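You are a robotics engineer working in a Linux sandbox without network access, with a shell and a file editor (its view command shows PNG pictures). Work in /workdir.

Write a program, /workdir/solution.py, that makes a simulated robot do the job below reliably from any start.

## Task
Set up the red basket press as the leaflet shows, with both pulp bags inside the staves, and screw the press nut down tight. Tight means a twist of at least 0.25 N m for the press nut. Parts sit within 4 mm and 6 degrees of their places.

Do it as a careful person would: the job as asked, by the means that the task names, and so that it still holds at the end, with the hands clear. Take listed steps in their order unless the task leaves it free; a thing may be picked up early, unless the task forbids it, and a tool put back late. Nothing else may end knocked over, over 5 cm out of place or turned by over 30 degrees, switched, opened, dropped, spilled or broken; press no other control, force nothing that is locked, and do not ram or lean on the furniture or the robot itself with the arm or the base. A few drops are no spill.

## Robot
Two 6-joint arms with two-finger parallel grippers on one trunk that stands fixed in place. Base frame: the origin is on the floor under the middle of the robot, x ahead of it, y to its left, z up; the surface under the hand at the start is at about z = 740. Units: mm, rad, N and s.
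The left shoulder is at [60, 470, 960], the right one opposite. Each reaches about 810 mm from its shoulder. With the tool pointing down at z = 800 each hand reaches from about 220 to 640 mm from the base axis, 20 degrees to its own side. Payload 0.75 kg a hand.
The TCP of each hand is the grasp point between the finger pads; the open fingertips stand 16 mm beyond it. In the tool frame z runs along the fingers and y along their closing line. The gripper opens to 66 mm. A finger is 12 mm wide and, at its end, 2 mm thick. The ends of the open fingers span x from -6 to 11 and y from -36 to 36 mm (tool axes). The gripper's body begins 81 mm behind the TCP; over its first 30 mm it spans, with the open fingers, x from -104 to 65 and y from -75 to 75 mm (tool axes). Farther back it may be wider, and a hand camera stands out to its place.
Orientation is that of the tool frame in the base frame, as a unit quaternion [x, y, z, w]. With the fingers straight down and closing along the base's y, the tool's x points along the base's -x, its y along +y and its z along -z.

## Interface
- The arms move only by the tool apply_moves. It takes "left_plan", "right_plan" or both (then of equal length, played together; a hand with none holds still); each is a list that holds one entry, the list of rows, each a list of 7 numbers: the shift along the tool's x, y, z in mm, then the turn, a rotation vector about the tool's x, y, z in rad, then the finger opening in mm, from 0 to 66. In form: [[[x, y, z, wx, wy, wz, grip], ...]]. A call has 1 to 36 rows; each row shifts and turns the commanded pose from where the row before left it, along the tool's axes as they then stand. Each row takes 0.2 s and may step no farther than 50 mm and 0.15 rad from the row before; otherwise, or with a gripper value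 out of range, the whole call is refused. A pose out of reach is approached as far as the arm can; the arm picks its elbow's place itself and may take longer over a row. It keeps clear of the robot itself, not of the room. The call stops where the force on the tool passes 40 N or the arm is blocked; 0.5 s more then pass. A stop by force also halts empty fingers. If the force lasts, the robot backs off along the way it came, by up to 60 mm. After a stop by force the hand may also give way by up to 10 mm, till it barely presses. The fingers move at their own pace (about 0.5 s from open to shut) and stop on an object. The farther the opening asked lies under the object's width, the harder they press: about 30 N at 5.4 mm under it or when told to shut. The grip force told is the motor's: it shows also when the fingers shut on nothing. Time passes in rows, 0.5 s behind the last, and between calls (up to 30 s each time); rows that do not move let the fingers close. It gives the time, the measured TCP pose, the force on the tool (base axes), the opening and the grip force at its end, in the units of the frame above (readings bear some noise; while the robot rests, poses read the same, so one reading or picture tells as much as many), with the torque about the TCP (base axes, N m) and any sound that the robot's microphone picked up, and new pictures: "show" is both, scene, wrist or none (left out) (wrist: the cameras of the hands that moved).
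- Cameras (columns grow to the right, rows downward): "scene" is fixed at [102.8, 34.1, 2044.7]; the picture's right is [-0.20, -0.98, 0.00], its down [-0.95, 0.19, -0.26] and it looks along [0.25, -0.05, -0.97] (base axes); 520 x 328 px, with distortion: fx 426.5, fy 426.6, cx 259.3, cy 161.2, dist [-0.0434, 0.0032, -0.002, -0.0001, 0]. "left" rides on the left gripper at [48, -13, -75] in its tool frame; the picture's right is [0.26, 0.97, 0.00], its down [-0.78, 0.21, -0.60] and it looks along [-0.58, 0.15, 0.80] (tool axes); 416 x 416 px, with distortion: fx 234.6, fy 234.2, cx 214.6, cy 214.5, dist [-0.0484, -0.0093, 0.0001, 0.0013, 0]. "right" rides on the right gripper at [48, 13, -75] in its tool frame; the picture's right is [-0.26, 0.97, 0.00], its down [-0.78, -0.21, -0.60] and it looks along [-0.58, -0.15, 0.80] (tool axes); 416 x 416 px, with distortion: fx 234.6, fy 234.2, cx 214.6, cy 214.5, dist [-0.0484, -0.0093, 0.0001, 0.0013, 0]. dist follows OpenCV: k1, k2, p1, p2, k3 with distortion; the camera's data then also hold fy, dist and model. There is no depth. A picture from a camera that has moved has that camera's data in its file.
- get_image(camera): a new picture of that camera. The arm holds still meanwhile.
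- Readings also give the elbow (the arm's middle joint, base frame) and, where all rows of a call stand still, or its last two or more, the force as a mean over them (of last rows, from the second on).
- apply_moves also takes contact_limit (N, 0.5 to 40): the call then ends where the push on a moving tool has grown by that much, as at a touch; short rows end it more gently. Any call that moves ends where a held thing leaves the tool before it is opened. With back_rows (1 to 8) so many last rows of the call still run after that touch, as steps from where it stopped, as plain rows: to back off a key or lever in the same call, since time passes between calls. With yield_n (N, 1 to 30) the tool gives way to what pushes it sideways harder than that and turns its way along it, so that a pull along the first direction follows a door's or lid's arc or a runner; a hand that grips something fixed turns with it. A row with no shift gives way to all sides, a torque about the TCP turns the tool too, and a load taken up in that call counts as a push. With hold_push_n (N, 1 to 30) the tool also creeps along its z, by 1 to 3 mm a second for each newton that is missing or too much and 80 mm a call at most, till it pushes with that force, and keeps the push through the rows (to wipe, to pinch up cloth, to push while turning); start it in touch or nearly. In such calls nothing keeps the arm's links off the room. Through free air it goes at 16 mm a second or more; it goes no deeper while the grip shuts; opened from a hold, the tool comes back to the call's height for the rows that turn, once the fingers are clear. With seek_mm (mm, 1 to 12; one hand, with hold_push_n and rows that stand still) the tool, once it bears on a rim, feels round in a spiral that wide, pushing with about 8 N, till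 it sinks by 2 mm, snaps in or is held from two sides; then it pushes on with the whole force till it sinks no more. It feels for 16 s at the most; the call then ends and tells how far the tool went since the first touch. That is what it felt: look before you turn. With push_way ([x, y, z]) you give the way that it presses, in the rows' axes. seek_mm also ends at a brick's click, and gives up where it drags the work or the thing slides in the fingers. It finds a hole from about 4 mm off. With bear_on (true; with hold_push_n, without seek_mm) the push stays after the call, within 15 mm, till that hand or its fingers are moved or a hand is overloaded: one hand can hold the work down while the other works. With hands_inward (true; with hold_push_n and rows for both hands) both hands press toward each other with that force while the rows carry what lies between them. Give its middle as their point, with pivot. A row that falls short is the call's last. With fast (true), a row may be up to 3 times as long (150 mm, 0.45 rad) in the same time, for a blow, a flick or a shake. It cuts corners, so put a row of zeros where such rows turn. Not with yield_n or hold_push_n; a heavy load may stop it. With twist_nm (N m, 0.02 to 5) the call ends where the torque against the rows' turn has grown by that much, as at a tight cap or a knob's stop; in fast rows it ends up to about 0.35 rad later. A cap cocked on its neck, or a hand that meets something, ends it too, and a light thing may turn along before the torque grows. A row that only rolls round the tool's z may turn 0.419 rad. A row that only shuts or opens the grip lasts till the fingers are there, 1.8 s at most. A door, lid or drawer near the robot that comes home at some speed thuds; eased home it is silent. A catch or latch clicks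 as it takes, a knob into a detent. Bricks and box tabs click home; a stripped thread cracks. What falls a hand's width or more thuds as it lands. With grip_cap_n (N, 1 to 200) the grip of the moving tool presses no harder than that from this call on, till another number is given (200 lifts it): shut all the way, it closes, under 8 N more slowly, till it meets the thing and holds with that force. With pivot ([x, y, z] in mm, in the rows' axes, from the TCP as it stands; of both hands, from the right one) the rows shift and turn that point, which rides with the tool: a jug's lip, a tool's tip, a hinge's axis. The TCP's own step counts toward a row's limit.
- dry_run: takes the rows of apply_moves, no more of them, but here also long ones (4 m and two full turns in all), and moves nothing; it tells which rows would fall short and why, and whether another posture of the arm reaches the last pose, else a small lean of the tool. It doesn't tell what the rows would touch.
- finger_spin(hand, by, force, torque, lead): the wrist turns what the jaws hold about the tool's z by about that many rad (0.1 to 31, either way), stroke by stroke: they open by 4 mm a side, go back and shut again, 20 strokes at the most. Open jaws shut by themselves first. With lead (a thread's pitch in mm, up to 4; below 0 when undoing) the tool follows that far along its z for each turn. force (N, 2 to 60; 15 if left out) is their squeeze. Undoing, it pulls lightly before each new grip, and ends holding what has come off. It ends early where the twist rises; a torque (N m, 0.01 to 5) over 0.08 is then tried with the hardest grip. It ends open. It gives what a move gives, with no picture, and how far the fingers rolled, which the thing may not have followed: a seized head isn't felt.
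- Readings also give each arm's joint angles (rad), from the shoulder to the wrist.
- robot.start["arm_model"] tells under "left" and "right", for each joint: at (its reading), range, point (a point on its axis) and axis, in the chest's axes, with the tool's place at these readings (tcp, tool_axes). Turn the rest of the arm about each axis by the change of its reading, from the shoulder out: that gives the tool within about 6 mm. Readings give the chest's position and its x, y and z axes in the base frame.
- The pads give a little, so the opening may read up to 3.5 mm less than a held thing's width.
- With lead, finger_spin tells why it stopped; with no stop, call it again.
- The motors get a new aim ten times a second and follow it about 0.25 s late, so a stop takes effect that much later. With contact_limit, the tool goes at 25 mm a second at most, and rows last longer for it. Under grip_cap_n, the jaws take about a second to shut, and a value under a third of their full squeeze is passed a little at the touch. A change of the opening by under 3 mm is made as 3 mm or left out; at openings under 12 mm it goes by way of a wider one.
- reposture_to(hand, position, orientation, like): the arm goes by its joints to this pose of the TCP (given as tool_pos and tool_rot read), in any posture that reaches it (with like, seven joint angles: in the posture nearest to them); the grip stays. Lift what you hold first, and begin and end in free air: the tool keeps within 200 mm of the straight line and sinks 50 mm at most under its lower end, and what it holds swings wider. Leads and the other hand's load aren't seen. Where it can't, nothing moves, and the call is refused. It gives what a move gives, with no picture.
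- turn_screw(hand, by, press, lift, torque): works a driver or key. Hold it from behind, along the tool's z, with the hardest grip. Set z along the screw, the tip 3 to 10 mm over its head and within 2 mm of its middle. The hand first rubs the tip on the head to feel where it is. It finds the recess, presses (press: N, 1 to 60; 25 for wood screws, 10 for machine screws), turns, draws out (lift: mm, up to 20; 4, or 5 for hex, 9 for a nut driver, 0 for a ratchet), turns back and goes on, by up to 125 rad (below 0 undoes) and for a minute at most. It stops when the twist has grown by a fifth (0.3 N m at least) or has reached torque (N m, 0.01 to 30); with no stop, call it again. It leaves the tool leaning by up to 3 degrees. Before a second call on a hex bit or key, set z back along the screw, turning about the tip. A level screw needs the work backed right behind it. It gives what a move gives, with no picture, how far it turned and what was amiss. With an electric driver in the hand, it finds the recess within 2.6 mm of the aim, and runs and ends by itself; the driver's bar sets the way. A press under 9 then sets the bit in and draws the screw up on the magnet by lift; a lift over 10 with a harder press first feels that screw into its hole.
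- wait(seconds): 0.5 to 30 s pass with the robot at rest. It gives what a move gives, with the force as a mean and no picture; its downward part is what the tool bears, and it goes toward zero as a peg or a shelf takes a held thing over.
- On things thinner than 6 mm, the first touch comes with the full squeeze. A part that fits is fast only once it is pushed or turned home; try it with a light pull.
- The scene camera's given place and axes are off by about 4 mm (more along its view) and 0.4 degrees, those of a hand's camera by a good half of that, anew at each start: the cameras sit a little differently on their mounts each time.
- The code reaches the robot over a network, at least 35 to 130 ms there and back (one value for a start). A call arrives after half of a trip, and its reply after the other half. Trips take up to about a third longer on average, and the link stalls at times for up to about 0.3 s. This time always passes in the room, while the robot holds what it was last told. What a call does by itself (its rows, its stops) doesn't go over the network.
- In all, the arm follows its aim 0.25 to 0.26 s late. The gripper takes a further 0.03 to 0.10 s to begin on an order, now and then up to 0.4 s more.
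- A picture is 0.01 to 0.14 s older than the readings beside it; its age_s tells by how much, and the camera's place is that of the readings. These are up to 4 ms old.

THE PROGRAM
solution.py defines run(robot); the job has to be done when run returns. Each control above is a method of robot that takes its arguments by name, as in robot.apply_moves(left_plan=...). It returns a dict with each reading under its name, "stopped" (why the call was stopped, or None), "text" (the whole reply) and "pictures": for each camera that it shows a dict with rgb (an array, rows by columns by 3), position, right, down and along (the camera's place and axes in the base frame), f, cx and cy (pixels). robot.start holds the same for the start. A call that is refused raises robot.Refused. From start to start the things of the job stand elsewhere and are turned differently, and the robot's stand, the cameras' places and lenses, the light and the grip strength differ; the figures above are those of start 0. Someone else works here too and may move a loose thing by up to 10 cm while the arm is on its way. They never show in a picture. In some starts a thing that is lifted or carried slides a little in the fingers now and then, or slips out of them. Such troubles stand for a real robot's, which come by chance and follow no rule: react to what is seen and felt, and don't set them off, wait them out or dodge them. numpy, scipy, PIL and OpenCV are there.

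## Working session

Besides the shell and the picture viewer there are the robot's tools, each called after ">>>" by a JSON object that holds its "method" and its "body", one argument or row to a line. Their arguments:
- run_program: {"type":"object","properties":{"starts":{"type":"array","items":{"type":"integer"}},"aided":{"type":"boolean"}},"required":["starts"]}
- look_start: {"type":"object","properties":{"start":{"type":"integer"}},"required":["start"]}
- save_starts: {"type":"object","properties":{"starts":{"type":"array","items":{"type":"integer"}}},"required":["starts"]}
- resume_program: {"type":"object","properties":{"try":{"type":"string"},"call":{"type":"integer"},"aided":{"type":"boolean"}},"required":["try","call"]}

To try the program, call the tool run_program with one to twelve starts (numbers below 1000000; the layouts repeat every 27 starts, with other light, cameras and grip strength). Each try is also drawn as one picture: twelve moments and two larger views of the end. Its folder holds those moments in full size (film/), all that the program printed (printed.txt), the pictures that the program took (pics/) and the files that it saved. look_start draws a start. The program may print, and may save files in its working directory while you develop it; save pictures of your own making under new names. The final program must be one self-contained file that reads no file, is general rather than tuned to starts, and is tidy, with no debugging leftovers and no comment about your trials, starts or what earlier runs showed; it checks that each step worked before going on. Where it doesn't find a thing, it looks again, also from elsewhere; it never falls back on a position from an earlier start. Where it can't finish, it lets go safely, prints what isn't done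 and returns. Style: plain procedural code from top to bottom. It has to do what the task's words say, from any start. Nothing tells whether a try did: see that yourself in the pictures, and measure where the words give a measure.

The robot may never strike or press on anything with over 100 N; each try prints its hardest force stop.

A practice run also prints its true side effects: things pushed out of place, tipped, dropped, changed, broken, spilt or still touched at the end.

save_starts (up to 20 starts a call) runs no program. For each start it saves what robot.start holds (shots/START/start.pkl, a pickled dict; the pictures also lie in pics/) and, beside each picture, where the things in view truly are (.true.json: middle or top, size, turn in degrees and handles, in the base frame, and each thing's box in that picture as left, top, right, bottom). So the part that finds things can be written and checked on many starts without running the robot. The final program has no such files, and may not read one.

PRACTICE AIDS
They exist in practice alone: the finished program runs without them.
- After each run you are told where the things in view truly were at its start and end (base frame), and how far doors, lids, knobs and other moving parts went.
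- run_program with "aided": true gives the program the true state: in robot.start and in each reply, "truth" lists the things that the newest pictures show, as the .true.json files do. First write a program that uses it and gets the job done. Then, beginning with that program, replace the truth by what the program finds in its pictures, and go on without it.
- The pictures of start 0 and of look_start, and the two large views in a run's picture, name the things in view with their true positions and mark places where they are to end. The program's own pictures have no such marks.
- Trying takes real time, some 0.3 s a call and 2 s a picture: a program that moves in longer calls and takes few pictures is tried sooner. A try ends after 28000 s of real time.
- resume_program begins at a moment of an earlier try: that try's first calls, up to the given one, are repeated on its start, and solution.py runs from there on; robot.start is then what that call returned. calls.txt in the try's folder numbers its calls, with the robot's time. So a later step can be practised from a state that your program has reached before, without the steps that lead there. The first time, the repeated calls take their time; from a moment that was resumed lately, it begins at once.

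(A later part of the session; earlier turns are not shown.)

```bash
cd /workdir; cat dev/src/9_run* dev/src/8_handling*
```

```text
# ---------------------------------------------------------------- the job

SOCKETS = SIDES @ shift(SOCKET_RADIUS, 0, FLOOR)


def socket_order():
    """An order in which the hand has room at every socket, found by taking the full ring apart in thought."""
    def cost(k):
        return min(grips_to(hand, f'stave in {k}', GRIPS['stave'], where('base') @ SOCKETS[k], SEATING['stave']['way'])['cost'].min(initial=np.inf)
                   + HANDOVER_COST * far for far, hand in enumerate(by_nearness(middle_of('rack'))))
    for k in range(12):
        put(f'stave in {k}', 'base', SOCKETS[k], np.zeros((6, 6)))
    costs, order = {k: cost(k) for k in range(12)}, []
    while costs:
        k = min(costs, key=costs.get)
        log('  socket', k, costs[k])  #D
        del costs[k]
        forget(f'stave in {k}')
        order.insert(0, k)
        costs.update({j: cost(j) for j in ((k - 1) % 12, (k + 1) % 12) if j in costs})
    return order


def candidates(names):
    """The parts to choose from: one in hand, else one astray, else the rack's staves from its outer side on."""
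    names = [name for name in names if name not in NOW['seated']]
    side = SHOULDER[by_nearness(middle_of('rack'))[0]][1]
    return ([name for name in names if holder(name)] or [name for name in names if THINGS[name]['parent'] != 'rack']
            or sorted(names, key=lambda name: abs(where(name)[1, 3] - side) + 0.1 * where(name)[0, 3]))


def advance(names, seat):
    """Does the next thing that brings one of these parts to the seat. Tells whether it now sits there."""
    for name in [name for name in candidates(names) if sits(name, seat)]:
        NOW['seated'].append(name)
        return True
    way = SEATING[names[0].split()[0]]['way']
    plan = best_plan(candidates(names), where('base') @ seat, way)
    name = plan['name']
    NOW['at work on'] = name, seat
    brief(plan)  #D
    if not (holder(name) and 'take' in plan):
        park(OTHER[plan['hand']])
    if not holder(name):
        pick(plan)
    elif 'take' in plan:
        hand_over(plan)
    elif 'spot' in plan:
        set_down(plan)
    else:
        before = THINGS[name]['T']
        NOW.update(job=(name, seat, plan['turn']))  #D
        carry(name, where('base') @ seat @ way[-1] @ plan['turn'])
        require(observe_held(look(holder(name)), name), f'the {name} is not in the hand as it was')
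        if norm(to_twist(inverse(before) @ THINGS[name]['T'])[3:]) < 0.07:
            start_nut(seat, plan['turn']) if name == 'nut' else set_in(name, seat, plan['turn'])
    return False


def screw_on(seat):
    """Does the next thing that gets the nut onto the spindle or, once it is there, screws it down."""
    return screw_down() if sits('nut', seat) else advance(['nut'], seat)


def seen_at_seat(name, seat):
    """Looks whether a lost part has come to rest at its seat; the nut may be anywhere on the spindle's end."""
    yaws = np.arange(0, kind_of(name)['period'], PI / 12) if name in ('block', 'nut') else [0.0]
    poses = (seat @ shift(z=[10, 7, 4, 1] if name == 'nut' else [0])[:, None] @ spin('z', yaws)).reshape(-1, 4, 4)
    put(name, 'base', poses[0], spread([1.5, 1.5, 1.5, 0.03, 0.03, 0.1]))
    return inspect(name, poses=poses)


def recover():
    """Frees the hands after a mishap and finds out where the part at work is now."""
    name, seat = NOW['at work on']
    last = middle_of(name)
    for hand in HANDS:
        if holder(name) == hand:
            set_grip(hand, 0)
            if ARMS[hand]['gap'] < ARMS[hand]['held width'] - 5:
                forget(name)
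        if holder(name) != hand and ARMS[hand]['grip'] == 0:
            set_grip(hand, ARMS[hand]['gap'] + 14)
    for hand in sorted(HANDS, key=lambda hand: hand == holder(name)):
        withdraw(hand)
    if holder(name):
        return
    name = 'rack' if THINGS[name]['parent'] == 'rack' else name
    if name in parts() and inspect(name, spread([3, 3, 3, 0.05, 0.05, 0.1])):
        return
    if norm(last[:2] - where('base')[:2, 3]) < 90 and seen_at_seat(name, seat):
        return
    forget(name)
    NOW['unknown up to'] = TABLE + 75
    near = np.repeat(last[:2], 2) + [-130, 130, -130, 130]
    locate(name, [np.clip(near, np.repeat(WORKSPACE[::2], 2), np.repeat(WORKSPACE[1::2], 2)), WORKSPACE])
    NOW['unknown up to'] = 0


def persist(step, *arguments):
    """Repeats a step till it tells that it is done, recovering from mishaps."""
    mishaps, NOW['aims'] = 0, cycle(AIMS)
    for _ in range(30):
        try:
            if step(*arguments) is not False:
                return
        except (Trouble, NOW['robot'].Refused) as trouble:
            mishaps += 1
            mishap(trouble)  #D
            require(mishaps < 7, str(trouble))
            recover()
    raise Trouble('it took too many attempts')


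def steps():
    """The steps of the leaflet: what each is called, and what does it."""
    for side, yaw in (('far', 0), ('near', PI)):
        yield f'the {side} pulp bag', advance, BAGS, spin('z', yaw) @ shift(z=FLOOR)
    for count, k in enumerate(socket_order()):
        yield f'stave {count + 1} of 12', advance, STAVES, SOCKETS[k]
    for name, z in (('hoop', 121), ('plate', 100), ('block', 150), ('washer', 174)):
        yield f'the {name}', advance, [name], shift(z=z)
    yield 'screwing the nut on', screw_on, shift(z=NUT_SEAT)


def begin(robot):
    begin_beliefs(robot.start)
    NOW.update({'robot': robot, 'unknown up to': TABLE + 170, 'seated': [], 'at work on': ('base', None)})
    for arm in ARMS.values():
        arm.update(aim=arm['q'], grip=66.0, sense=None)


def stand_back():
    """Sets down whatever is still held and takes both hands clear."""
    for hand in HANDS:
        name = held_by(hand)
        with suppress(Trouble, NOW['robot'].Refused):
            withdraw(hand)
            plan = detour_plan(name) if name else NO_PLAN
            if plan is not NO_PLAN:
                set_down(plan)
    for hand in HANDS:
        with suppress(Trouble, NOW['robot'].Refused):
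            set_grip(hand, max(ARMS[hand]['grip'], ARMS[hand]['gap'] + 10))
            for name in children(hand):
                forget(name)
            withdraw(hand)
            park(hand)


def run(robot):
    begin(robot)
    label = 'finding the parts'
    try:
        survey()
        checkpoint('survey')  #D
        for label, *step in steps():
            log('STEP', label)  #D
            persist(*step)
            checkpoint('step')  #D
        print('The press is set up and its nut is tight.')
    except (Trouble, robot.Refused) as trouble:
        log('GAVE UP', trouble)  #D
        print(f'Not done: {label} and all that follows, because {trouble}.')
    stand_back()


# ---------------------------------------------------------------- picking up and setting down

def grip_spread(name, along, turn):
    """The covariance of a held part that may have slid between the pads or, if it is round or in a skewed grip, turned
    about its axis. A stave's flat faces keep it from canting."""
    pad, cant = inverse(THINGS[name]['T']) @ shift(*PAD), max(0.012, turn / 4) * (name not in STAVES)
    return (spread([along, 20 * cant, along, cant, turn, cant], pad)
            + spread([0, 0, 0, 0, 0, turn * (3 * ARMS[holder(name)]['skew'] + (name == 'nut'))], shift(*pad[:3, 3])))


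def observe_held(view, name):
    """Observes a held part, which may have kept still in the fingers, slid or swung round between the pads."""
    kept, slid = (measure(view, name, grip_spread(name, *sd)) for sd in ((0.8, 0.025), (4, 0.15)))
    fit = slid if convincing(slid) and (not convincing(kept) or slid['match'] > kept['match'] + 0.03) else kept
    if convincing(fit) and norm(fit['twist'][3:]) < 0.15:
        accept(fit)
        return True
    swings = shift(*PAD) @ spin('y', np.outer(np.arange(6), [0.18, -0.18]).ravel()[1:]) @ shift(*-PAD)
    return observe_any(view, name, swings @ THINGS[name]['T'], grip_spread(name, 3.5, 0.07))


def take_hold(hand, name, grip):
    """Shuts the fingers on the part, which they centre."""
    if norm(miss_of(hand, where(name) @ grip['T'])) > 2:
        settle(hand, where(name) @ grip['T'], tries=2)
    off = to_twist(shift(*-PAD) @ inverse(where(hand)) @ where(name) @ grip['T'] @ shift(*PAD))
    require(norm(off[:3]) < 6, f'the fingers did not get round the {name}')
    set_grip(hand, 0, grip_cap_n=15 if name in BAGS else 200)
    log('  shut', hand, name, ARMS[hand]['gap'], grip['width'], off, NOW['reply'][hand + '_grasp_force'])  #D
    short = grip['width'] - 1.5 - ARMS[hand]['gap']
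    require(-4.5 < short < 4.5 + (name == 'block') * (grip['width'] - 36), f'the fingers did not shut on the {name}')
    pad = shift(*apply(grip['T'], PAD))
    squared = pad @ spin('z', grip['skew'] * (short > 4.5)) @ inverse(pad)
    put(name, hand, shift(*PAD) @ from_twist(off * [1, 0, 1, 0, 1, 0]) @ shift(*-PAD) @ inverse(grip['T']) @ squared, np.zeros((6, 6)))
    ARMS[hand].update({'held width': ARMS[hand]['gap'], 'skew': grip['skew']})
    loosen(name, grip_spread(name, 1.5, 0.03) + spread([0, 0.25, 0, 0.007, 0, 0.007], grip['T'] @ shift(*PAD)))


def pick(plan):
    """Looks at the part from above its grip, takes it and lifts it."""
    hand, name = plan['hand'], plan['name']
    relabel(name, plan['start'])
    above = shift(z=hover_height(name, where(name), where(name) @ plan['T']))
    travel(hand, joints_for(hand, above @ where(name) @ plan['T']), grip=min(plan['width'] + 14, 66))
    view = look(hand)
    require(observe(view, name) or THINGS[name]['parent'] == 'rack' and 'rack' in view['bearings'], f'the {name} is not where it was')
    settle(hand, shift(z=-8) @ above @ where(name) @ plan['T'], within=2)
    require(THINGS[name]['parent'] == 'rack' or observe(look(hand), name), f'the {name} is not where it was')
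    descend(hand, where(name) @ plan['T'], 7)
    take_hold(hand, name, plan)
    glide(hand, above @ where(hand))
    if name not in STAVES:
        observe_held(look(hand), name)


def hand_over(plan):
    """Passes the part to the other hand in the air."""
    name, giver, taker, take = plan['name'], plan['hand'], OTHER[plan['hand']], plan['take']
    back = shift(z=-55)
    relabel(name, take['start'])
    carry(name, plan['meeting'])
    travel(taker, joints_for(taker, where(name) @ take['T'] @ back), grip=take['width'] + 22)
    require(observe_held(look(taker), name), f'the {name} is not in the hand as it was')
    glide(taker, where(name) @ take['T'])
    take_hold(taker, name, take)
    set_grip(giver, ARMS[giver]['held width'] + 22)
    glide(giver, where(giver) @ back)


def tool_pose_for(name, T):
    """Where the hand has to be for the part that it holds to be at T."""
    return T @ inverse(THINGS[name]['T'])


def carry(name, T):
    travel(holder(name), joints_for(holder(name), tool_pose_for(name, T)))


def poise(name, T, within, tries):
    """Settles a held part so that its foot is where the pose T has it."""
    settle(holder(name), tool_pose_for(name, T), THINGS[name]['T'][:3, 3], within, tries)


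def let_go(name, parent, T, cov, wider=8):
    """Opens the fingers a little and lifts them clear of a part that should then have the pose T."""
    hand = holder(name)
    put(name, parent, T, cov)
    set_grip(hand, ARMS[hand]['held width'] + wider)
    glide(hand, shift(z=max(hover_height(name, where(name), where(hand)) + 5, 25)) @ where(hand))
    require(observe(look(hand), name) or inspect(name), f'the {name} is not where it was let go')


def set_down(plan):
    """Stands a held part on the table."""
    name, T = plan['name'], plan['spot'] @ plan['turn']
    carry(name, shift(z=35) @ T)
    require(observe_held(look(holder(name)), name), f'the {name} is not in the hand as it was')
    poise(name, shift(z=8) @ T, 2, 2)
    descend(holder(name), tool_pose_for(name, shift(z=-2) @ T))
    let_go(name, 'table', T, table_spread(name, T, 4, 0.06), 14 + 16 * (name in STAVES))


# ---------------------------------------------------------------- setting a part into the press

# For each kind: how far above its seat it meets what it goes into or onto, how deep it is felt in, how far above
# the seat it is let go, and poses on its way there, the last one first.
SEATING = {'bag': (26, 8, 3, shift([0, 0, 15], 0, [3, 32, 48])), 'stave': (26, 8, 9, shift([0, 0, 0, 10], 0, [12, 22, 36, 48])),
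           'hoop': (19, 5, 19, shift(z=[16, 25, 50, 85])), 'plate': (92, 12, 4, shift(z=[6, 40, 70, 107])),
           'block': (42, 13, 4, shift(z=[4, 25, 57])), 'washer': (18, 6, 9, shift(z=[9, 36])),
           'nut': (12, 0, 0, np.r_[spin('z', np.array([0, -20, -40]) * DEG), shift(z=[32])])}
SEATING = {kind: dict(zip(('mouth', 'depth', 'drop', 'way'), entry)) for kind, entry in SEATING.items()}
# One attempt after the other is aimed so far off (x, y, degrees of yaw).
AIMS = [(0, 0, 0), (0, -1, 0), (0, 1, 0), (0, 0, 0), (1, -2.5, 0), (-1, 2.5, 0), (0, 0, 2.5), (0, 0, -2.5), (-2, -1, 0), (2, 1, 0),
        (0, 4, 0), (0, -4, 0), (0, 1.5, -2.5), (0, -1.5, 2.5), (-2.5, 2, 0), (2.5, -2, 0)]


def off_seat(name, seat):
    """How far a part's foot is beside and above a seat on the base, and by what angle it leans."""
    T = inverse(where('base') @ seat) @ where(name)
    return norm(T[:2, 3]), T[2, 3], np.arccos(min(T[2, 2], 1))


def sits(name, seat):
    beside, above, lean = off_seat(name, seat)
    turned = wrap(yaw_of(inverse(where('base') @ seat) @ where(name)), kind_of(name)['period']) if name in (*BAGS, 'block') else 0
    return not holder(name) and beside < 4 and abs(above) < (12.5 if name == 'nut' else 8) and max(lean, abs(turned)) < 6 * DEG


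def doubt_of(name):
    """The covariance of a part's foot beside the base."""
    H = where(name)[:3, :3] @ relative(name, 'base')[1][:3]
    return H @ NOW['cov'] @ H.T


def sight(name, enough, slid=0.5):
    """Looks at a held part over the base, with the other hand's camera too, till its place is known well enough."""
    hand, doubt = holder(name), grip_spread(name, slid, 0.03 * slid)
    seen = observe(look(hand), name, doubt)
    for _ in range(2):
        state('sighted')  #D
        if seen and np.sqrt(np.trace(doubt_of(name)[:2, :2])) < enough:
            break
        view = look_at(OTHER[hand], apply(where(name), kind_of(name)['marks']), 150, but=[name], doubt=doubt_of(name))
        if view and observe(view, name, doubt * (not seen)):
            seen, enough = True, max(enough, 0.6)
    park(OTHER[hand])
    require(seen, f'the {name} has moved in the fingers')


def feel_in(name, seat, turn, mouth, depth):
    """Lowers a held part this deep into or onto something whose mouth lies so far above the seat. It touches lightly
    and stirs; if it does not go in, it is lifted, looked at and aimed a little differently."""
    hand = holder(name)

    def height():
        return off_seat(name, seat)[1] - mouth

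    poise(name, where('base') @ seat @ shift(z=mouth + 10) @ turn, 2.5, 1)
    for attempt, (x, y, yaw) in enumerate(islice(NOW['aims'], 3)):
        poise(name, where('base') @ seat @ shift(z=mouth + 6) @ turn, 2, 2)
        sight(name, (0.4 if name in ('plate', 'block', 'washer') else 0.75) * (attempt < 2), 1.0 if attempt else 0.5)
        aim = where('base') @ seat @ shift(x, y, mouth + 3) @ spin('z', yaw * DEG)
        poise(name, aim @ turn, 0.55, 4)
        state('poised')  #D
        stalls = 0
        for push in range(7):
            start = height()
            descend(hand, shift(z=-3.5 if push else -5 - start) @ where(hand))
            state('pushed')  #D
            if height() > -4.5 and push < 3:
                stir(hand, THINGS[name]['T'][:3, 3], 3 + min(push, 1), aim[:3, 3])
                state('stirred')  #D
            if height() < -depth:
                return
            stalls = stalls + 1 if push and start - height() < 1.2 else 0
            if stalls > (height() < -2.5):
                break
        glide(hand, shift(z=12 - height()) @ where(hand))
    raise Trouble(f'the {name} would not go in')


def set_in(name, seat, turn):
    """Takes a part that is held over its seat down into it and lets it go."""
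    hand, fit = holder(name), SEATING[name.split()[0]]
    glide(hand, tool_pose_for(name, where('base') @ seat @ shift(z=fit['mouth'] + 15) @ turn))
    feel_in(name, seat, turn, fit['mouth'], fit['depth'])
    rest = off_seat(name, seat)[1] - fit['drop']
    if rest > 15:
        glide(hand, tool_pose_for(name, where('base') @ seat @ shift(z=fit['drop']) @ turn), 6)
    elif rest > 2:
        descend(hand, shift(z=-rest) @ where(hand))
    state('down')  #D
    play = 0.4 if name in STAVES else 1.5
    let_go(name, 'base', seat @ turn, spread([play, play, 0.5, 0.02, 0.02, 0.04]))
    state('seated')  #D


# ---------------------------------------------------------------- the nut

NUT_SEAT, PITCH = 180.0, 1.75


def turning_grips(firm):
    """Across the hub or two opposite balls; for a firm twist the hand stands behind the balls, so that they wedge."""
    balls = grip_set('nut', 0, 0, 13.7, 0, TILTS[8:-3], 2 * np.abs(TILTS[8:-3] - 0.3) + (0 if firm else 4))
    balls['T'] = spin('z', 15 * DEG * firm) @ balls['T'] @ shift(z=4)
    hub = dict(GRIPS['nut'], cost=1.5 * GRIPS['nut']['cost'] + 6 * firm)
    return joined(*[dict(grips, T=turn @ grips['T']) for turn in variants('nut') for grips in (balls, hub)])


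def start_nut(seat, turn):
    """Feels the held nut onto the spindle's end, turns it onto the thread and tries it with a light pull."""
    hand = holder('nut')
    poise('nut', where('base') @ seat @ shift(z=26) @ turn, 2.5, 2)
    poise('nut', where('base') @ seat @ shift(z=19) @ turn, 2, 2)
    sight('nut', 0.4)
    aim = where('base') @ seat @ shift(*next(NOW['aims'])[:2], 15)
    poise('nut', aim @ turn, 0.55, 4)
    state('poised')  #D
    for push in (off_seat('nut', seat)[1] - 10, 3):
        descend(hand, shift(z=-push) @ where(hand))
        state('pushed')  #D
        stir(hand, THINGS['nut']['T'][:3, 3], 3, aim[:3, 3])
        state('stirred')  #D
    turns = spin('z', -np.arange(10, 91, 10) * DEG) @ turn
    way = tool_pose_for('nut', where('base') @ seat @ shift(z=7.5) @ turns)
    easy = way_costs(hand, shift(z=np.array([[0], [25]])) @ way, np.full(len(way), 28.0), 18, ['nut'], 0) < 6
    lead(hand, joints_for(hand, way[:max(np.cumprod(easy).sum(), 4)]), 15)
    state('turned')  #D
    turned = where(hand)
    lead(hand, straight_way(hand, shift(z=11) @ where(hand), 4), 4)
    state('pulled')  #D
    require(where(hand)[2, 3] < turned[2, 3] + 4.5, 'the nut did not catch the thread')
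    move(hand, [joints_for(hand, turned)] * 2)
    state('eased')  #D
    let_go('nut', 'base', seat @ shift(z=10) @ spin('z', yaw_of(relative('nut', 'base')[0])), spread([1, 1, 2, 0.04, 0.04, 0.08]), 18)
    state('seated')  #D


def nut_height():
    return THINGS['nut']['T'][2, 3]


def watch_nut(hand):
    """Looks at the nut, which can only have turned on its thread."""
    view = look(hand)
    poses = shift(z=nut_height()) @ spin('z', yaw_of(THINGS['nut']['T']) + np.array([0, 1, -1, 2, -2, 3]) * PI / 12)
    put('nut', 'base', poses[0], spread([0.4, 0.4, 1.5, 0.01, 0.01, 0.1]))
    require(observe_any(view, 'nut', poses) or inspect('nut', spread([0, 0, 0, 0, 0, 0.3])), 'the nut is not on the spindle')
    log('NUT', to_twist(THINGS['nut']['T']) * [1, 1, 1, 57.3, 57.3, 57.3])  #D


def turning_plan(firm):
    """The hand, grip and sweep for the next stroke at the nut: a long one while it runs freely, else a firm one."""
    grips, plans = turning_grips(firm), []
    for hand in HANDS:
        cost = 0
        for sweep in np.arange(0, 16 if firm else 91, 15) * DEG:
            way = (where('nut') @ spin('z', -sweep) @ shift(z=[0, 25]))[:, None] @ grips['T']
            cost = np.maximum(cost, way_costs(hand, way, grips['width'], 38, ['nut'], 0) + 2 * parked(hand))
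            total = grips['cost'] + cost + (8 * (PI / 2 - sweep) if sweep else np.inf)
            plans.append(dict(some(dict(grips, cost=total), total.argmin()), hand=hand, sweep=sweep))
    require(cheapest(plans) is not NO_PLAN, 'no hand can turn the nut')
    p = cheapest(plans); log('TURNING', p['hand'], 'cost %.1f tilt %d w %d sweep %d' % (p['cost'], np.arccos(-p['T'][2, 2]) / DEG, p['width'], p['sweep'] / DEG + .5), joints_for(p['hand'], where('nut') @ p['T']))  #D
    return cheapest(plans)


def stroke(plan, firm):
    """Grips the nut from just above and turns it. Tells whether it had the full twist, which is so if the twist rose to
    its limit or the balls were wedged right through, and whether the fingers slid off."""
    hand, T = plan['hand'], where('nut') @ plan['T']
    settle(hand, shift(z=16) @ T, within=1.2)
    descend(hand, T, 5)
    set_grip(hand, 0)
    turns = where('base') @ spin('z', -np.linspace(0, plan['sweep'] + 0.1 * firm, 11)[1:]) @ inverse(where('base'))
    press = shift(z=-3.0 * (nut_height() > NUT_SEAT + 10))
    follow(hand, joints_for(hand, press @ turns @ where(hand)), 30, twist_nm=0.55 if firm else 0.35)
    stopped, slid = NOW['reply']['stopped'] or '', ARMS[hand]['gap'] < 22
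    turned = yaw_of(where(hand) @ inverse(T))
    log('STROKE', round(turned / DEG), slid, ARMS[hand]['gap'], NOW['reply'][hand + '_torque'], stopped[:70])  #D
    wedged = firm and turned < -14 * DEG and ARMS[hand]['gap'] > 50
    THINGS['nut']['T'] = shift(z=PITCH * turned / (2 * PI)) @ THINGS['nut']['T'] @ spin('z', turned)
    set_grip(hand, 66)
    glide(hand, shift(z=26) @ where(hand), 25)
    return 'torque' in stopped or wedged, slid


def screw_down():
    """Turns the nut from grip to grip till it bears on the washer and gives no more under a firm twist."""
    heights, firm = [], False
    while len(heights) < 8 or heights[-8] - heights[-1] > 0.3:
        plan = turning_plan(firm)
        hand, planned = plan['hand'], where('nut')
        park(OTHER[hand])
        travel(hand, joints_for(hand, shift(z=32) @ planned @ plan['T']), grip=66)
        watch_nut(hand)
        heights.append(nut_height())
        before = where('nut')
        if abs(yaw_of(inverse(planned) @ before)) > 10 * DEG:
            continue
        twisted, slid = stroke(plan, firm)
        if firm or twisted or slid:
            watch_nut(hand)
            seated, gave = nut_height() < NUT_SEAT + 1.5, abs(wrap(yaw_of(inverse(before) @ where('nut')), PI / 2))
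            if firm and seated and twisted and not slid and gave < 5 * DEG:
                return
            firm = seated and not (firm and gave > 15 * DEG)
    raise Trouble('the nut does not go down its thread and get tight')
```

```bash
cd /workdir; cat dev/src/5_motion.py; cat tmp/t2.py; cat dev/m6.py; cat dev/m8.py
```

```text
# ---------------------------------------------------------------- clearance

ROBOT_STAND = dict(solids=[slab(-500, 195, -700, 700, 0, 860)])
for entry in KINDS.values():
    entry['points'] = surface_points(entry['mesh']['quads'], max(10, entry['radius'] / 8))


def distance_to(kind, points):
    """The signed distance from points in a part's own frame to its solids."""
    nearest = np.full(len(points), np.inf)
    for low, high, inner, outer, lean in kind['solids']:
        p = apply(spin('y', -lean), points) if lean else points
        r = np.hypot(p[:, 0], p[:, 1])
        d = np.c_[np.maximum(low - p, p - high), np.maximum(r - outer, inner - r)]
        nearest = np.minimum(nearest, norm(np.maximum(d, 0), axis=1) + np.minimum(d.max(1), 0))
    return nearest


def clearance(points, but=(), reach=70.0):
    """The distance from each point to the table, the robot's stand or the nearest part, up to reach."""
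    nearest = np.full(len(points), reach)
    if 'table' not in but:
        nearest = np.minimum(np.minimum(points[:, 2] - TABLE, reach), distance_to(ROBOT_STAND, points))
    for name in parts(but):
        kind, T = kind_of(name), where(name)
        offset = points - apply(T, kind['middle'])
        near = np.flatnonzero(np.einsum('ij,ij->i', offset, offset) < (kind['radius'] + reach) ** 2)
        if len(near):
            nearest[near] = np.minimum(nearest[near], distance_to(kind, apply(inverse(T), points[near])))
    return nearest


def held_by(hand):
    return next(iter(children(hand)), None)


def true_joints(hand):
    return ARMS[hand]['q'] + ARMS[hand]['offset'] + ARMS[hand]['slack']


def joints_for(hand, T):
    """The joint readings at which the TCP truly has these poses."""
    return solve_joints(hand, T) - ARMS[hand]['offset'] - ARMS[hand]['slack']


def reachable(hand, T):
    return (joint_room(joints_for(hand, T)) > 0) & (solve_joints(hand, T)[..., 2] > LOWEST[2])


def arm_balls(hand, q):
    """Rough balls over the whole arm for these joint readings: centres and radii."""
    frames = link_poses(hand, q + ARMS[hand]['offset'])
    gap = ARMS[hand]['gap'] / 2
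    tool = np.r_[HAND_BALLS, [CAMERA_BALL[hand]], [[6, s * (gap + y), z, r] for s in (1, -1) for y, z, r in
                                                  ((2, 8, 10), (6, -10, 14), (12, -32, 20), (16, -58, 26))]]
    links = [(frames[1], np.array([[0, 0, z, 55.0] for z in (0, 100, 200)])),
             (frames[2], np.array([[0, 0, z, 48.0] for z in (0, 60, 120, 180, 240, 290)])), (frames[6], tool)]
    return np.concatenate([apply(F, b[:, :3]) for F, b in links], -2), np.concatenate([b[:, 3] for _, b in links])


def hand_room(hand, T, gap, but=()):
    """The clearance of the hand at each of these poses."""
    centres, radii = hand_balls(hand, gap)
    return (clearance(apply(T, centres).reshape(-1, 3), but).reshape(len(T), len(radii)) - radii).min(1)


def arm_room(hand, q, but=()):
    """The clearance of the arm and its load from the parts, the stand and the other arm."""
    load = held_by(hand)
    but = (*but, load)
    T = forward(hand, q + ARMS[hand]['offset'] + ARMS[hand]['slack'])
    centres, radii = arm_balls(hand, q)
    room = np.minimum(hand_room(hand, T, ARMS[hand]['gap'], but),
                      (clearance(centres[:, 3:9].reshape(-1, 3), but, 90).reshape(len(q), -1) - radii[3:9]).min(1))
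    if load:
        points = apply(T @ THINGS[load]['T'], kind_of(load)['points'])
        room = np.minimum(room, clearance(points.reshape(-1, 3), but).reshape(len(q), -1).min(1))
        few = points[:, ::len(points[0]) // 16]
        centres, radii = np.concatenate([centres, few], 1), np.r_[radii, np.full(few.shape[1], 8)]
    if OTHER[hand] not in but:
        others, sizes = arm_balls(OTHER[hand], ARMS[OTHER[hand]]['q'])
        room = np.minimum(room, (norm(centres[:, :, None] - others, axis=3) - radii[:, None] - sizes).min((1, 2)) - 8)
    return np.minimum(room, (centres[:, 9:, 2] - radii[9:]).min(1) - NOW['unknown up to'])


# ---------------------------------------------------------------- moving an arm

# Roughly how many mm a turn of each joint moves the hand.
LEVERS = np.array([600, 600, 450, 200, 250, 120])
RUN_UP = np.array([3, 6, 6, 6, 4, 8]) * 1e-3


def play(q):
    """How far each joint stops short of its aim, because of its friction."""
    reach = UPPER_ARM * np.sin(q[1] + CROOK) + FOREARM * np.sin(q[1] + q[2])
    return np.array([3.5, min(1.5 + 0.024 * reach, 13), 9, 2.5, 2.3, 5]) * 1e-3


def send(hand, aims, grip, **options):
    """Sends joint aims as rows and gives the reply."""
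    arm = ARMS[hand]
    rows = []
    for aim in aims:
        step = to_twist(inverse(forward(hand, arm['aim'])) @ forward(hand, aim))
        pieces = int(max(norm(step[:3]) / 48, norm(step[3:]) / 0.145) * 1.02) + 1
        poses = forward(hand, np.linspace(arm['aim'], aim, pieces + 1))
        rows += [[*map(float, to_twist(inverse(a) @ b)), float(np.clip(grip, 0, 66))] for a, b in zip(poses, poses[1:])]
        arm.update(aim=aim, grip=grip)
    for first in range(0, len(rows), 36):
        reply = NOW['robot'].apply_moves(**{hand + '_plan': [rows[first:first + 36]]}, **options)
        note_readings(reply)
        trace_move(hand, rows, options, reply)  #D
        if reply['stopped']:
            arm['aim'] = arm['q']
            break
    return reply


def move(hand, aims, grip=None, **options):
    stopped = send(hand, aims, ARMS[hand]['grip'] if grip is None else grip, **options)['stopped']
    require(options or not stopped, f'the {hand} arm was stopped ({stopped})')


def lead(hand, path, step, grip=None, **options):
    """Leads the arm through these joint readings, aiming past each by the play; the last step is eased."""
    arm = ARMS[hand]
    q, arm['sense'] = arm['q'], None
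    lag, aims = arm['aim'] - q, []
    for goal in path:
        change = goal - q
        lag = np.where(np.abs(change) > 5e-4, np.sign(change) * play(goal), np.clip(lag, -play(goal), play(goal)) - change)
        poses = forward(hand, np.linspace(q, goal, 6))
        length = sum(max(norm(v[:3]), norm(v[3:]) * 300) for v in map(to_twist, inverse(poses[:-1]) @ poses[1:]))
        aims += list(np.linspace(q, goal, int(length / step) + 2)[1:] + lag)
        q = goal
    if length > 8:
        aims[-1:] = [aims[-1] - change * f * min(1, step / length) for f in (0.5, 0.2, 0)]
    move(hand, aims, grip, **options)


def follow(hand, path, step=36.0, grip=None, **options):
    """Leads the arm through free air, where it comes to rest within the play of its aim."""
    arm = ARMS[hand]
    start, change = arm['q'], np.diff([arm['q'], *path], axis=0)[-1]
    lead(hand, path, step, grip, **options)
    most = play(path[-1])
    dragged = (step <= 15) & ((arm['q'] - start) * change > 0) & (np.abs(arm['q'] - start) > 2e-3) & (np.abs(change) > 5e-4)
    arm['aim'] = arm['q'] + np.where(dragged, np.sign(change) * most, np.clip(arm['aim'] - arm['q'], -most, most))


def straight_way(hand, T, step):
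    """Joint readings, about this far apart, that take the TCP in a straight line to T."""
    start = where(hand)
    v = to_twist(inverse(start) @ T)
    n = int(max(norm(v[:3]), norm(v[3:]) * 150) / step) + 1
    return joints_for(hand, np.array([start @ from_twist(v * t) for t in np.arange(1, n + 1) / n]))


def glide(hand, T, step=12.0):
    follow(hand, straight_way(hand, T, 15), step)


def miss_of(hand, T, point=PAD):
    return apply(T, point) - apply(where(hand), point)


def settle(hand, T, point=PAD, within=1.5, tries=3):
    """Puts a point of the tool frame where the pose T has it. The hand comes from just above, every joint from the
    same side each time, so that the miss repeats and can be taken off the aim."""
    arm = ARMS[hand]
    path = joints_for(hand, shift(z=np.linspace(8, 0, 4)) @ T)
    lag = arm['aim'] - arm['q']
    if arm['sense'] is None:
        arm['sense'] = np.where(path[-1] >= path[-2], 1, -1)
        lag = arm['sense'] * play(path[-1])
    back = path[0] - arm['sense'] * (2 * play(path[0]) + np.maximum(RUN_UP - arm['sense'] * (path[-1] - path[0]), 0))
    for attempt in range(tries):
        move(hand, np.r_[[back, back], path, path[-1:]] + lag)
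        log('   settle', hand, attempt, miss_of(hand, T, point))  #D
        if norm(miss_of(hand, T, point) * [1, 1, 0.4]) < within and norm(to_twist(inverse(T) @ where(hand))[3:]) < 0.02:
            break
        most = play(path[-1]) + 0.012
        lag = np.clip(lag + (1.0 if attempt == 0 else 0.7) * (path[-1] - arm['q']), -most, most)


def descend(hand, T, step=3.0):
    """Carries the descent on to T, the joints lagging as they do now."""
    path = straight_way(hand, T, step)
    move(hand, np.r_[path, path[-1:]] + ARMS[hand]['aim'] - ARMS[hand]['q'])


def stir(hand, point, radius, centre):
    """Circles a point of the tool frame round the upright through a centre, using only the joints that have little friction."""
    J = jacobian(hand, true_joints(hand))
    J = where(hand)[:3, :3] @ (J[:3] + np.cross(J[3:].T, point).T)
    ease = np.array([0.3, 0, 0, 1, 1, 1])
    turns = (J * ease).T @ inverse((J * ease) @ J.T + 60 ** 2 * np.eye(3))
    back = np.clip(centre - apply(where(hand), point), -3, 3)[:2]
    move(hand, ARMS[hand]['aim'] + level(back + np.r_[np.tile(circle(radius, 6), (2, 1)), np.zeros((2, 2))], 0) @ turns.T)


def set_grip(hand, opening, **options):
    return send(hand, [ARMS[hand]['aim']] * 2, opening, **options)


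def leg_cost(hand, a, b, ends, but):
    """The length of a straight leg in joint space, with a toll where it passes close; infinite if it touches.
    Near the ends of the route, given with their clearances, less room is asked for."""
    q = np.linspace(a, b, int(np.abs(b - a) @ LEVERS / 22) + 2)
    room = arm_room(hand, q, but)
    needed, wished = (np.min([clear + np.abs(q - end) @ LEVERS / run for end, clear in ends], 0) for run in (30, 9))
    if (room < np.minimum(needed - 3, 10)).any():
        return np.inf
    return len(q) + 3 + np.maximum(np.minimum(wished, 28) - room, 0).sum()


def displaced(hand, q, back, side, up):
    """The postures with the hand moved so far toward its shoulder, sideways and up."""
    away = apply(spin('z', q[:, 0]), np.c_[-back, side, up][:, None])[:, 0]
    return np.clip(solve_joints(hand, shift(*away.T) @ forward(hand, q)), LOWEST, HIGHEST)


def waypoints(hand, start, goal, count, but):
    """Clear postures over the two ends of a way or, given a count, at random above and beside it."""
    if count:
        between = start + (goal - start) * np.clip(RANDOM.uniform(-0.7, 1.7, (count, 1)), 0, 1)
        q = displaced(hand, between, *RANDOM.uniform([-0.3, -0.6, 0], [1, 0.6, 1], (count, 3)).T * RANDOM.uniform(60, 100 + count, count))
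    else:
        q = displaced(hand, np.repeat([start, goal], 5, 0), *np.tile([[0, 0, 0, 50, 90], [0] * 5, [45, 90, 140, 90, 180]], 2))
    return q[arm_room(hand, q, but) > 15]


def plan_route(hand, goal, but=()):
    """Joint readings that lead clear of everything to the goal, by a roadmap whose legs are checked as needed."""
    nodes, checked, best = np.array([ARMS[hand]['q'], goal]), {}, (np.inf, None)
    ends = list(zip(nodes, arm_room(hand, nodes, but)))
    for count in (0, 40, 120, 250) if ends[1][1] > 0 else ():
        nodes = np.r_[nodes, waypoints(hand, *nodes[:2], count, but)]
        costs = np.abs(nodes[:, None] - nodes) @ LEVERS / 22 + 4
        for _ in range(30 + count // 2):
            blocked = np.bincount([i for (i, j), cost in checked.items() if cost == np.inf], minlength=len(nodes))
            guessed = costs + np.add.outer(blocked, blocked) * (1 + count // 100)
            for leg, cost in checked.items():
                guessed[leg] = cost
            total, before = dijkstra(guessed, indices=0, return_predecessors=True)
            if total[1] >= 0.7 * best[0] - 10:
                break
            route = [1]
            while route[0]:
                route.insert(0, before[route[0]])
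            for i, j in zip(route, route[1:]):
                if (i, j) not in checked:
                    checked[i, j] = checked[j, i] = leg_cost(hand, nodes[i], nodes[j], ends, but)
            best = min(best, (sum(checked[leg] for leg in zip(route, route[1:])), list(nodes[route[1:]])), key=lambda b: b[0])
        if best[0] < 120 + 30 * count + np.abs(goal - nodes[0]) @ LEVERS / 22:
            break
    return best[1]


def travel(hand, goal, but=(), grip=None):
    """Takes the arm by a clear route to these joint readings."""
    route = plan_route(hand, goal, but)
    log('  travel', hand, route and len(route), goal)  #D
    require(route, f'the {hand} arm has no clear way')
    follow(hand, route, grip=grip)


def withdraw(hand):
    """Draws a hand that is close to something straight up or, if that is freer, back along its fingers."""
    distances, choices = np.arange(0, 131, 10.0), []
    for way in [shift(z=distances) @ where(hand)] + [where(hand) @ shift(z=-distances)] * (held_by(hand) is None):
        way = way[np.cumprod(reachable(hand, way) | (distances == 0)) > 0]
        room = arm_room(hand, joints_for(hand, way))
        last = np.argmax(room > 15) if room.max() > 15 else len(way) - 1
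        choices.append((np.maximum(15 - room[:last + 1], 0).sum() + 100 * (room[last] < 15), last, way[last]))
    _, last, T = min(choices, key=lambda choice: choice[0])
    if last:
        glide(hand, T)


def parking(hand):
    side = 1 if hand == 'left' else -1
    return solve_joints(hand, shift(300, 500 * side, 1090) @ pointing(0.1 * side, 0.2))


def parked(hand):
    return np.abs(ARMS[hand]['q'] - parking(hand)).max() < 0.1


def park(hand):
    route = None if parked(hand) else plan_route(hand, parking(hand))
    if route:
        follow(hand, route)


# ---------------------------------------------------------------- looking

def look(camera):
    """A new picture; the camera takes its bearings from the parts that stand firm."""
    view = view_of(camera, NOW['robot'].get_image(camera=camera)['pictures'][camera])
    firm = [name for name in ('base', 'rack') if name in parts()] + [name for name in ('hoop', 'plate') if name in children('base')]
    view['bearings'] = [name for name in firm if observe(view, name)]
    return dict(view, camera=where('camera ' + camera))


def in_plain_view(hand, T, points, scenery):
    """The share of these points that the hand's camera would see with the TCP at T."""
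    camera, load = T @ THINGS['camera ' + hand]['T'], held_by(hand)
    quads = np.concatenate([scenery, apply(T, hand_quads(ARMS[hand]['gap']))]
                           + ([apply(T @ THINGS[load]['T'], kind_of(load)['mesh']['quads'])] if load else []))
    sight = points - camera[:3, 3]
    clear = cast(camera[:3, 3], unit(sight), quads, quads[:, 0])[0] > norm(sight, axis=1) - 6
    return (clear & in_picture(NOW['lens'][hand], pixels(NOW['lens'][hand], apply(inverse(camera), points)), 15)).mean()


def viewpoints(hand, points, distance, wish, but, doubt):
    """Joints from which the hand's camera sees the points, the best first: near the wished (heading, tilt, roll) or
    else near by, and across the direction in which their place is most in doubt."""
    target, n = points.mean(0), 2500
    angles = RANDOM.uniform([-1.4, -0.35, -1.2], [1.4, 1.15, 1.2], (n, 3))
    ahead = np.arctan2(*(target - SHOULDER[hand])[1::-1])
    R = pointing(ahead + angles[:, 0], angles[:, 1]) @ spin('z', angles[:, 2])
    far = distance * RANDOM.uniform(0.85, 1.7, n)
    rays = unit(np.c_[RANDOM.uniform(-0.2, 0.2, n), RANDOM.uniform(-0.55, -0.1, n), np.ones(n)]) * far[:, None]
    T = shift(*(target - np.einsum('nij,nj->ni', R[:, :3, :3], apply(THINGS['camera ' + hand]['T'], rays))).T) @ R
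    q = joints_for(hand, T)
    cost = 4 * (far / distance - 1) + (np.abs(q - ARMS[hand]['q']) @ [2, 1, 1, 0.5, 0.7, 0.3] if wish is None else 3 * norm(angles - wish, axis=1))
    if doubt is not None:
        sight = unit(target - (T @ THINGS['camera ' + hand]['T'])[:, :3, 3])
        left = inverse(inverse(doubt) + (np.eye(3) - sight[:, :, None] * sight[:, None]) / (far[:, None, None] / 500) ** 2)
        cost += 15 * np.sqrt(left[:, 0, 0] + left[:, 1, 1])
    order = np.flatnonzero(reachable(hand, T))
    order, clear = order[np.argsort(cost[order])], []
    for chunk in np.split(order, range(200, len(order), 200)) if len(order) else ():
        clear += list(chunk[arm_room(hand, q[chunk]) > 26]) if len(clear) < 60 else []
    scenery, best = backdrop(dict(arms=arm_quads([OTHER[hand]])), (*but, held_by(hand)))[0], []
    for k in clear[:80]:
        if cost[k] < min(best, default=(np.inf,))[0] or len(best) < 3:
            best.append((cost[k] + 15 * (1 - in_plain_view(hand, T[k], points, scenery)), k))
    return [q[k] for _, k in sorted(best)[:3]]


def look_at(hand, points, distance, wish=None, but=(), doubt=None):
    """Brings the hand's camera to bear on the points and takes a picture; None if there is no way to such a place."""
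    for q in viewpoints(hand, np.array(points, float), distance, wish, but, doubt):
        route = plan_route(hand, q)
        if route:
            follow(hand, route)
            return look(hand)
    return None
exec(open('dev/dl.py').read())
import time
for run,ck,hand,goal in (('044_start24',38,'left',[-0.51,0.96,0.79,-0.63,1.15,1.28]),('044_start26',37,'right',[0.4,0.75,1.08,0.47,1.12,-1.3])):
    restore('runs/%s/ck/mishap%04d.gz'%(run,ck))
    goal=np.array(goal); q=ARMS[hand]['q']
    print('ends',arm_room(hand,np.array([q,goal])))
    ends=list(zip([q,goal],arm_room(hand,np.array([q,goal]))))
    W=displaced(hand, np.repeat([q, goal], 5, 0), *np.tile([[0, 0, 0, 50, 90], [0] * 5, [45, 90, 140, 90, 180]], 2))
    print(arm_room(hand,W).round())
    for k,w in enumerate(W):
        a=[q,goal][k//5]; qq=np.linspace(a,w,8)
        print(k,leg_cost(hand,a,w,ends,()),arm_room(hand,qq).round())
    for _ in range(3):
        t=time.time(); r=plan_route(hand,goal); print(r and len(r),time.time()-t)
main = run
def run(robot): traced(robot, main)
def rest(robot):
    resume(robot, CK)
    todo = [(name, advance, [name], shift(z=z)) for name, z in (('hoop', 121), ('plate', 100), ('block', 150), ('washer', 174), ('nut', NUT_SEAT)) if name not in NOW['seated']]
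    for label, *step in todo + [('screwing', screw_down)]:
        log('STEP', label); persist(*step); checkpoint('step')
    stand_back()
CK = '041_start25/ck/step0583.gz'
def run(robot): traced(robot, rest)
```

```bash
cd /workdir; export OMP_NUM_THREADS=1 OPENBLAS_NUM_THREADS=1; cat dev/build.py; cat dev/trace.py; cat dev/st.py; python -m pyflakes --version; cat dev/dl.py
```

```text
"""usage: build.py [final] [main.py]  -> solution.py (dev build keeps #D lines and adds dev/trace.py)"""
import sys,glob,re
final='final' in sys.argv[1:];extra=[a for a in sys.argv[1:] if a.endswith('.py')]
def source(final=False,extra=()):
    s=''.join(open(f).read() for f in sorted(glob.glob('/workdir/dev/src/*.py')))
    if final: return ''.join(l for l in s.splitlines(True) if not l.rstrip().endswith('#D'))
    return s+'\n\n'+open('/workdir/dev/trace.py').read()+''.join('\n\n'+open(f).read() for f in extra)
if __name__=='__main__':
    s=source(final,extra);compile(s,'solution.py','exec');open('/workdir/solution.py','w').write(s);print(len(s.splitlines()),'lines')
import pickle, os, time, copy, gzip
np.set_printoptions(precision=2, suppress=True, linewidth=170)
TRACE = dict(file=None, calls=0, fits=[])
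def log(*a):
    if TRACE['file']: print(*a, file=TRACE['file'], flush=True)
def trace_fit(view, name, fit):
    if fit is None: log('   fit', view['name'], name, None); return
    log('   fit', view['name'], name, 'n=%d sh=%.2f m=%.2f s=%.1f' % (fit['count'], fit['share'], fit['match'], fit['surprise']), fit['twist'] * [1, 1, 1, 57.3, 57.3, 57.3], 'sw %.2f' % TRACE['edges'][3][6], '' if convincing(fit) else 'NO')
    TRACE['fits'].append((TRACE['calls'], view['name'], name, fit['uv'].astype(np.float32), convincing(fit)))
def trace_edges(samples, found, residual, x): TRACE['edges'] = (samples, found, residual, x)
def trace_search(view, name, T, fit, merit):
    TRACE.setdefault('search', []).append((view['name'], name, T, fit['match'], fit['count'], merit, fit['uv']))
def trace_move(hand, rows, options, reply):
    a = ARMS[hand]
    log('   move#%d' % TRACE['calls'], hand, len(rows), 'lag', ((a['aim'] - a['q']) * 1000).round(1), 'at', where(hand)[:3, 3].round(1), 'F', np.array(reply[hand + '_ft_force']), 'gap', reply[hand + '_finger_gap'], options or '', ('STOP ' + str(reply['stopped'])) if reply['stopped'] else '')
class Tap:
    def __init__(s, robot): s.robot = robot; s.start = robot.start; s.Refused = robot.Refused; s.log = []
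    def __getattr__(s, name):
        def call(**k):
            r = getattr(s.robot, name)(**k); TRACE['calls'] += 1
            s.log.append((TRACE['calls'], name, k, {a: b for a, b in r.items() if a != 'pictures'}))
            if r.get('pictures'): checkpoint('pic', r); log('  picture #%d' % TRACE['calls'], list(r['pictures']))
            t = r.get('text', '')
            if name != 'apply_moves' and name != 'get_image' or 'sound' in t or 'heard' in t: log('   text:', ' | '.join(l for l in t.splitlines() if not l.startswith(('left_', 'right_', 'chest', 't:'))))
            return r
        return call
def checkpoint(tag, reply=None):
    now = {k: v for k, v in NOW.items() if k not in ('robot', 'reply', 'cov', 'views', 'aims')}
    pics = {k: dict(p, rgb=None) for k, p in reply['pictures'].items()} if reply else None
    with gzip.open('ck/%s%04d.gz' % (tag, TRACE['calls']), 'wb', 1) as f: pickle.dump((THINGS, ARMS, now, NOW['cov'] if tag != 'pic' else NOW['cov'].astype(np.float32), pics, TRACE['calls']), f)
    if tag != 'pic': log('CHECKPOINT', tag, TRACE['calls'])
def restore(path):
    t, a, n, cov, pics, calls = pickle.load(gzip.open(path))
    THINGS.clear(); THINGS.update(t); ARMS.clear(); ARMS.update(a); NOW.update(n, cov=cov.astype(float)); TRACE['calls'] = calls
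    return pics
def traced(robot, main):
    os.makedirs('ck', exist_ok=True); TRACE.update(file=open('log.txt', 'w'), calls=0, fits=[]); tap = Tap(robot); t0 = time.time(); c0 = time.process_time()
    try: main(tap)
    except Exception:
        import traceback; log(traceback.format_exc()); print(traceback.format_exc()[-600:])
    finally:
        log('END calls', TRACE['calls'], 'real %.0f cpu %.0f' % (time.time() - t0, time.process_time() - c0)); checkpoint('end')
        pickle.dump((tap.log, TRACE['fits']), open('calls.pkl', 'wb'))
def resume(robot, path):
    restore('/workdir/runs/' + path); NOW.update(robot=robot); note_readings(robot.start)
    for a in ARMS.values(): a.setdefault('sense', None); a.setdefault('skew', 0.0)
def brief(plan):
    t = lambda g: 't%d z%d w%d' % (round(np.arccos(-g['T'][2, 2]) / DEG * -np.sign(g['T'][2, 0] + 1e-9)), round(apply(g['T'], PAD)[2]), g['width']) + (' skew %d' % round(g['skew'] / DEG) if g['skew'] else '')
    log('PLAN', '#%d' % TRACE['calls'], plan['name'], plan['hand'], 'held' if holder(plan['name']) else 'pick', 'cost %.1f' % plan['cost'], t(plan), *(('-> hand-over', t(plan['take'])) if 'take' in plan else ()), *(('-> spot', plan['spot'][:2, 3].round()) if 'spot' in plan else ()))
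def mishap(trouble):
    log('MISHAP', '#%d' % TRACE['calls'], trouble); checkpoint('mishap'); TRACE.setdefault('mishaps', []).append('#%d %s' % (TRACE['calls'], str(trouble)[:70]))
def state(tag):
    name, seat, turn = NOW['job']; v = to_twist(inverse(where('base') @ seat) @ where(name) @ inverse(turn))
    H = relative(name, 'base')[1]
    log('== ', tag, (v * [1, 1, 1, 57.3, 57.3, 57.3]).round(1), 'sd', np.sqrt(np.diag(H @ NOW['cov'] @ H.T)) * [1, 1, 1, 57.3, 57.3, 57.3])
"""st.py RUN : one line per start: aims per step (letters: hand; H hand-over, T table; ! mishap)"""
import sys,glob,re
for d in sorted(glob.glob('/workdir/runs/%s*'%sys.argv[1]),key=lambda d:int(d.split('start')[-1])):
    L=open(d+'/log.txt').read(); out=[]
    for b in L.split('\nSTEP ')[1:]:
        lab=b.split('\n')[0]; hands=re.findall(r'PLAN \S+ .*?(left|right) held',b)
        k='' if 'stave' in lab else lab.split()[-1][:2]+':'
        if 'screwing' in lab: out.append('screw:%d'%b.count('STROKE')+'!'*b.count('MISHAP')); continue
        if 'tightening' in lab: out.append('wrench:%d'%b.count('WRENCH')+'!'*b.count('MISHAP')); continue
        out.append(k+(hands[-1][0] if hands else '')+'H'*len(re.findall(r'held.*hand-over',b))+'T'*len(re.findall(r'held.*spot',b))+str(len(re.findall(r'== +poised',b)))+'!'*b.count('MISHAP'))
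    print(d.split('start')[-1].rjust(3),' '.join(out),'|',*re.findall(r'GAVE UP (.{0,50})',L),'CRASH'*('Traceback' in L))
import sys,json,glob
sys.path.insert(0,'/workdir/dev')
from build import source
exec(compile(source(),'/workdir/tmp/dev_src.py','exec'));open('/workdir/tmp/dev_src.py','w').write(source())
from PIL import Image
def tile(ims,cols,out='/workdir/tmp/m.png'):
    h=max(i.shape[0] for i in ims);w=max(i.shape[1] for i in ims);W=np.zeros((h*((len(ims)+cols-1)//cols),w*min(cols,len(ims)),3),np.uint8)
    for k,i in enumerate(ims): W[k//cols*h:k//cols*h+i.shape[0],k%cols*w:k%cols*w+i.shape[1]]=i
    Image.fromarray(W).save(out)
def overlay(rgb,pts,sc=2,text=''):
    im=cv2.resize(np.asarray(rgb).astype(np.uint8),None,fx=sc,fy=sc,interpolation=cv2.INTER_CUBIC)
    for uv,col in pts:
        for u in uv: cv2.circle(im,(int((u[0]+.5)*sc*8-4),int((u[1]+.5)*sc*8-4)),6,col,-1,cv2.LINE_AA,3)
    if rgb.shape[0]==rgb.shape[1]: im=np.ascontiguousarray(im[::-1,::-1])
    cv2.putText(im,text,(4,16),0,.55,(255,255,0),1,cv2.LINE_AA)
    return im
def picture_at(run,call):
    """restores the state in which picture #call was taken, and gives its view"""
    d=glob.glob('/workdir/runs/'+run)[0]
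    if d not in LOGS: LOGS[d]=pickle.load(open(d+'/calls.pkl','rb'))
    calls=[c for c,n,k,r in LOGS[d][0] if n=='get_image']
    files=[f for f in sorted(glob.glob(d+'/pics/*.png'),key=lambda f:int(f.split('/')[-1].split('_')[0])) if not f.split('/')[-1].startswith('000_')][-len(calls):]
    (cam,p),=restore(d+'/ck/pic%04d.gz'%call).items()
    p['rgb']=np.array(Image.open(files[calls.index(call)]).convert('RGB'))
    class R:
        def get_image(s,camera): return dict(pictures={cam:p})
    NOW['robot']=R(); return look(cam)
LOGS={}
def show_edges(view,w=150,sc=4,text=''):
    s,found,res,x=TRACE['edges']; uv=s['uv']; m=(uv.min(0)+uv.max(0))/2; off=np.clip(m-w/2,0,np.array(view['size'])-w).astype(int)
    rgb=view['rgb'][off[1]:off[1]+w,off[0]:off[0]+w]; rgb=255*(rgb/max(np.percentile(rgb,99),1)).clip(0,1)**0.8
    return overlay(rgb,[((uv-off)[found>.5],(0,255,0)),((uv-off)[found<=.5],(255,0,255))],sc,text)
python3.13: No module named pyflakes
```

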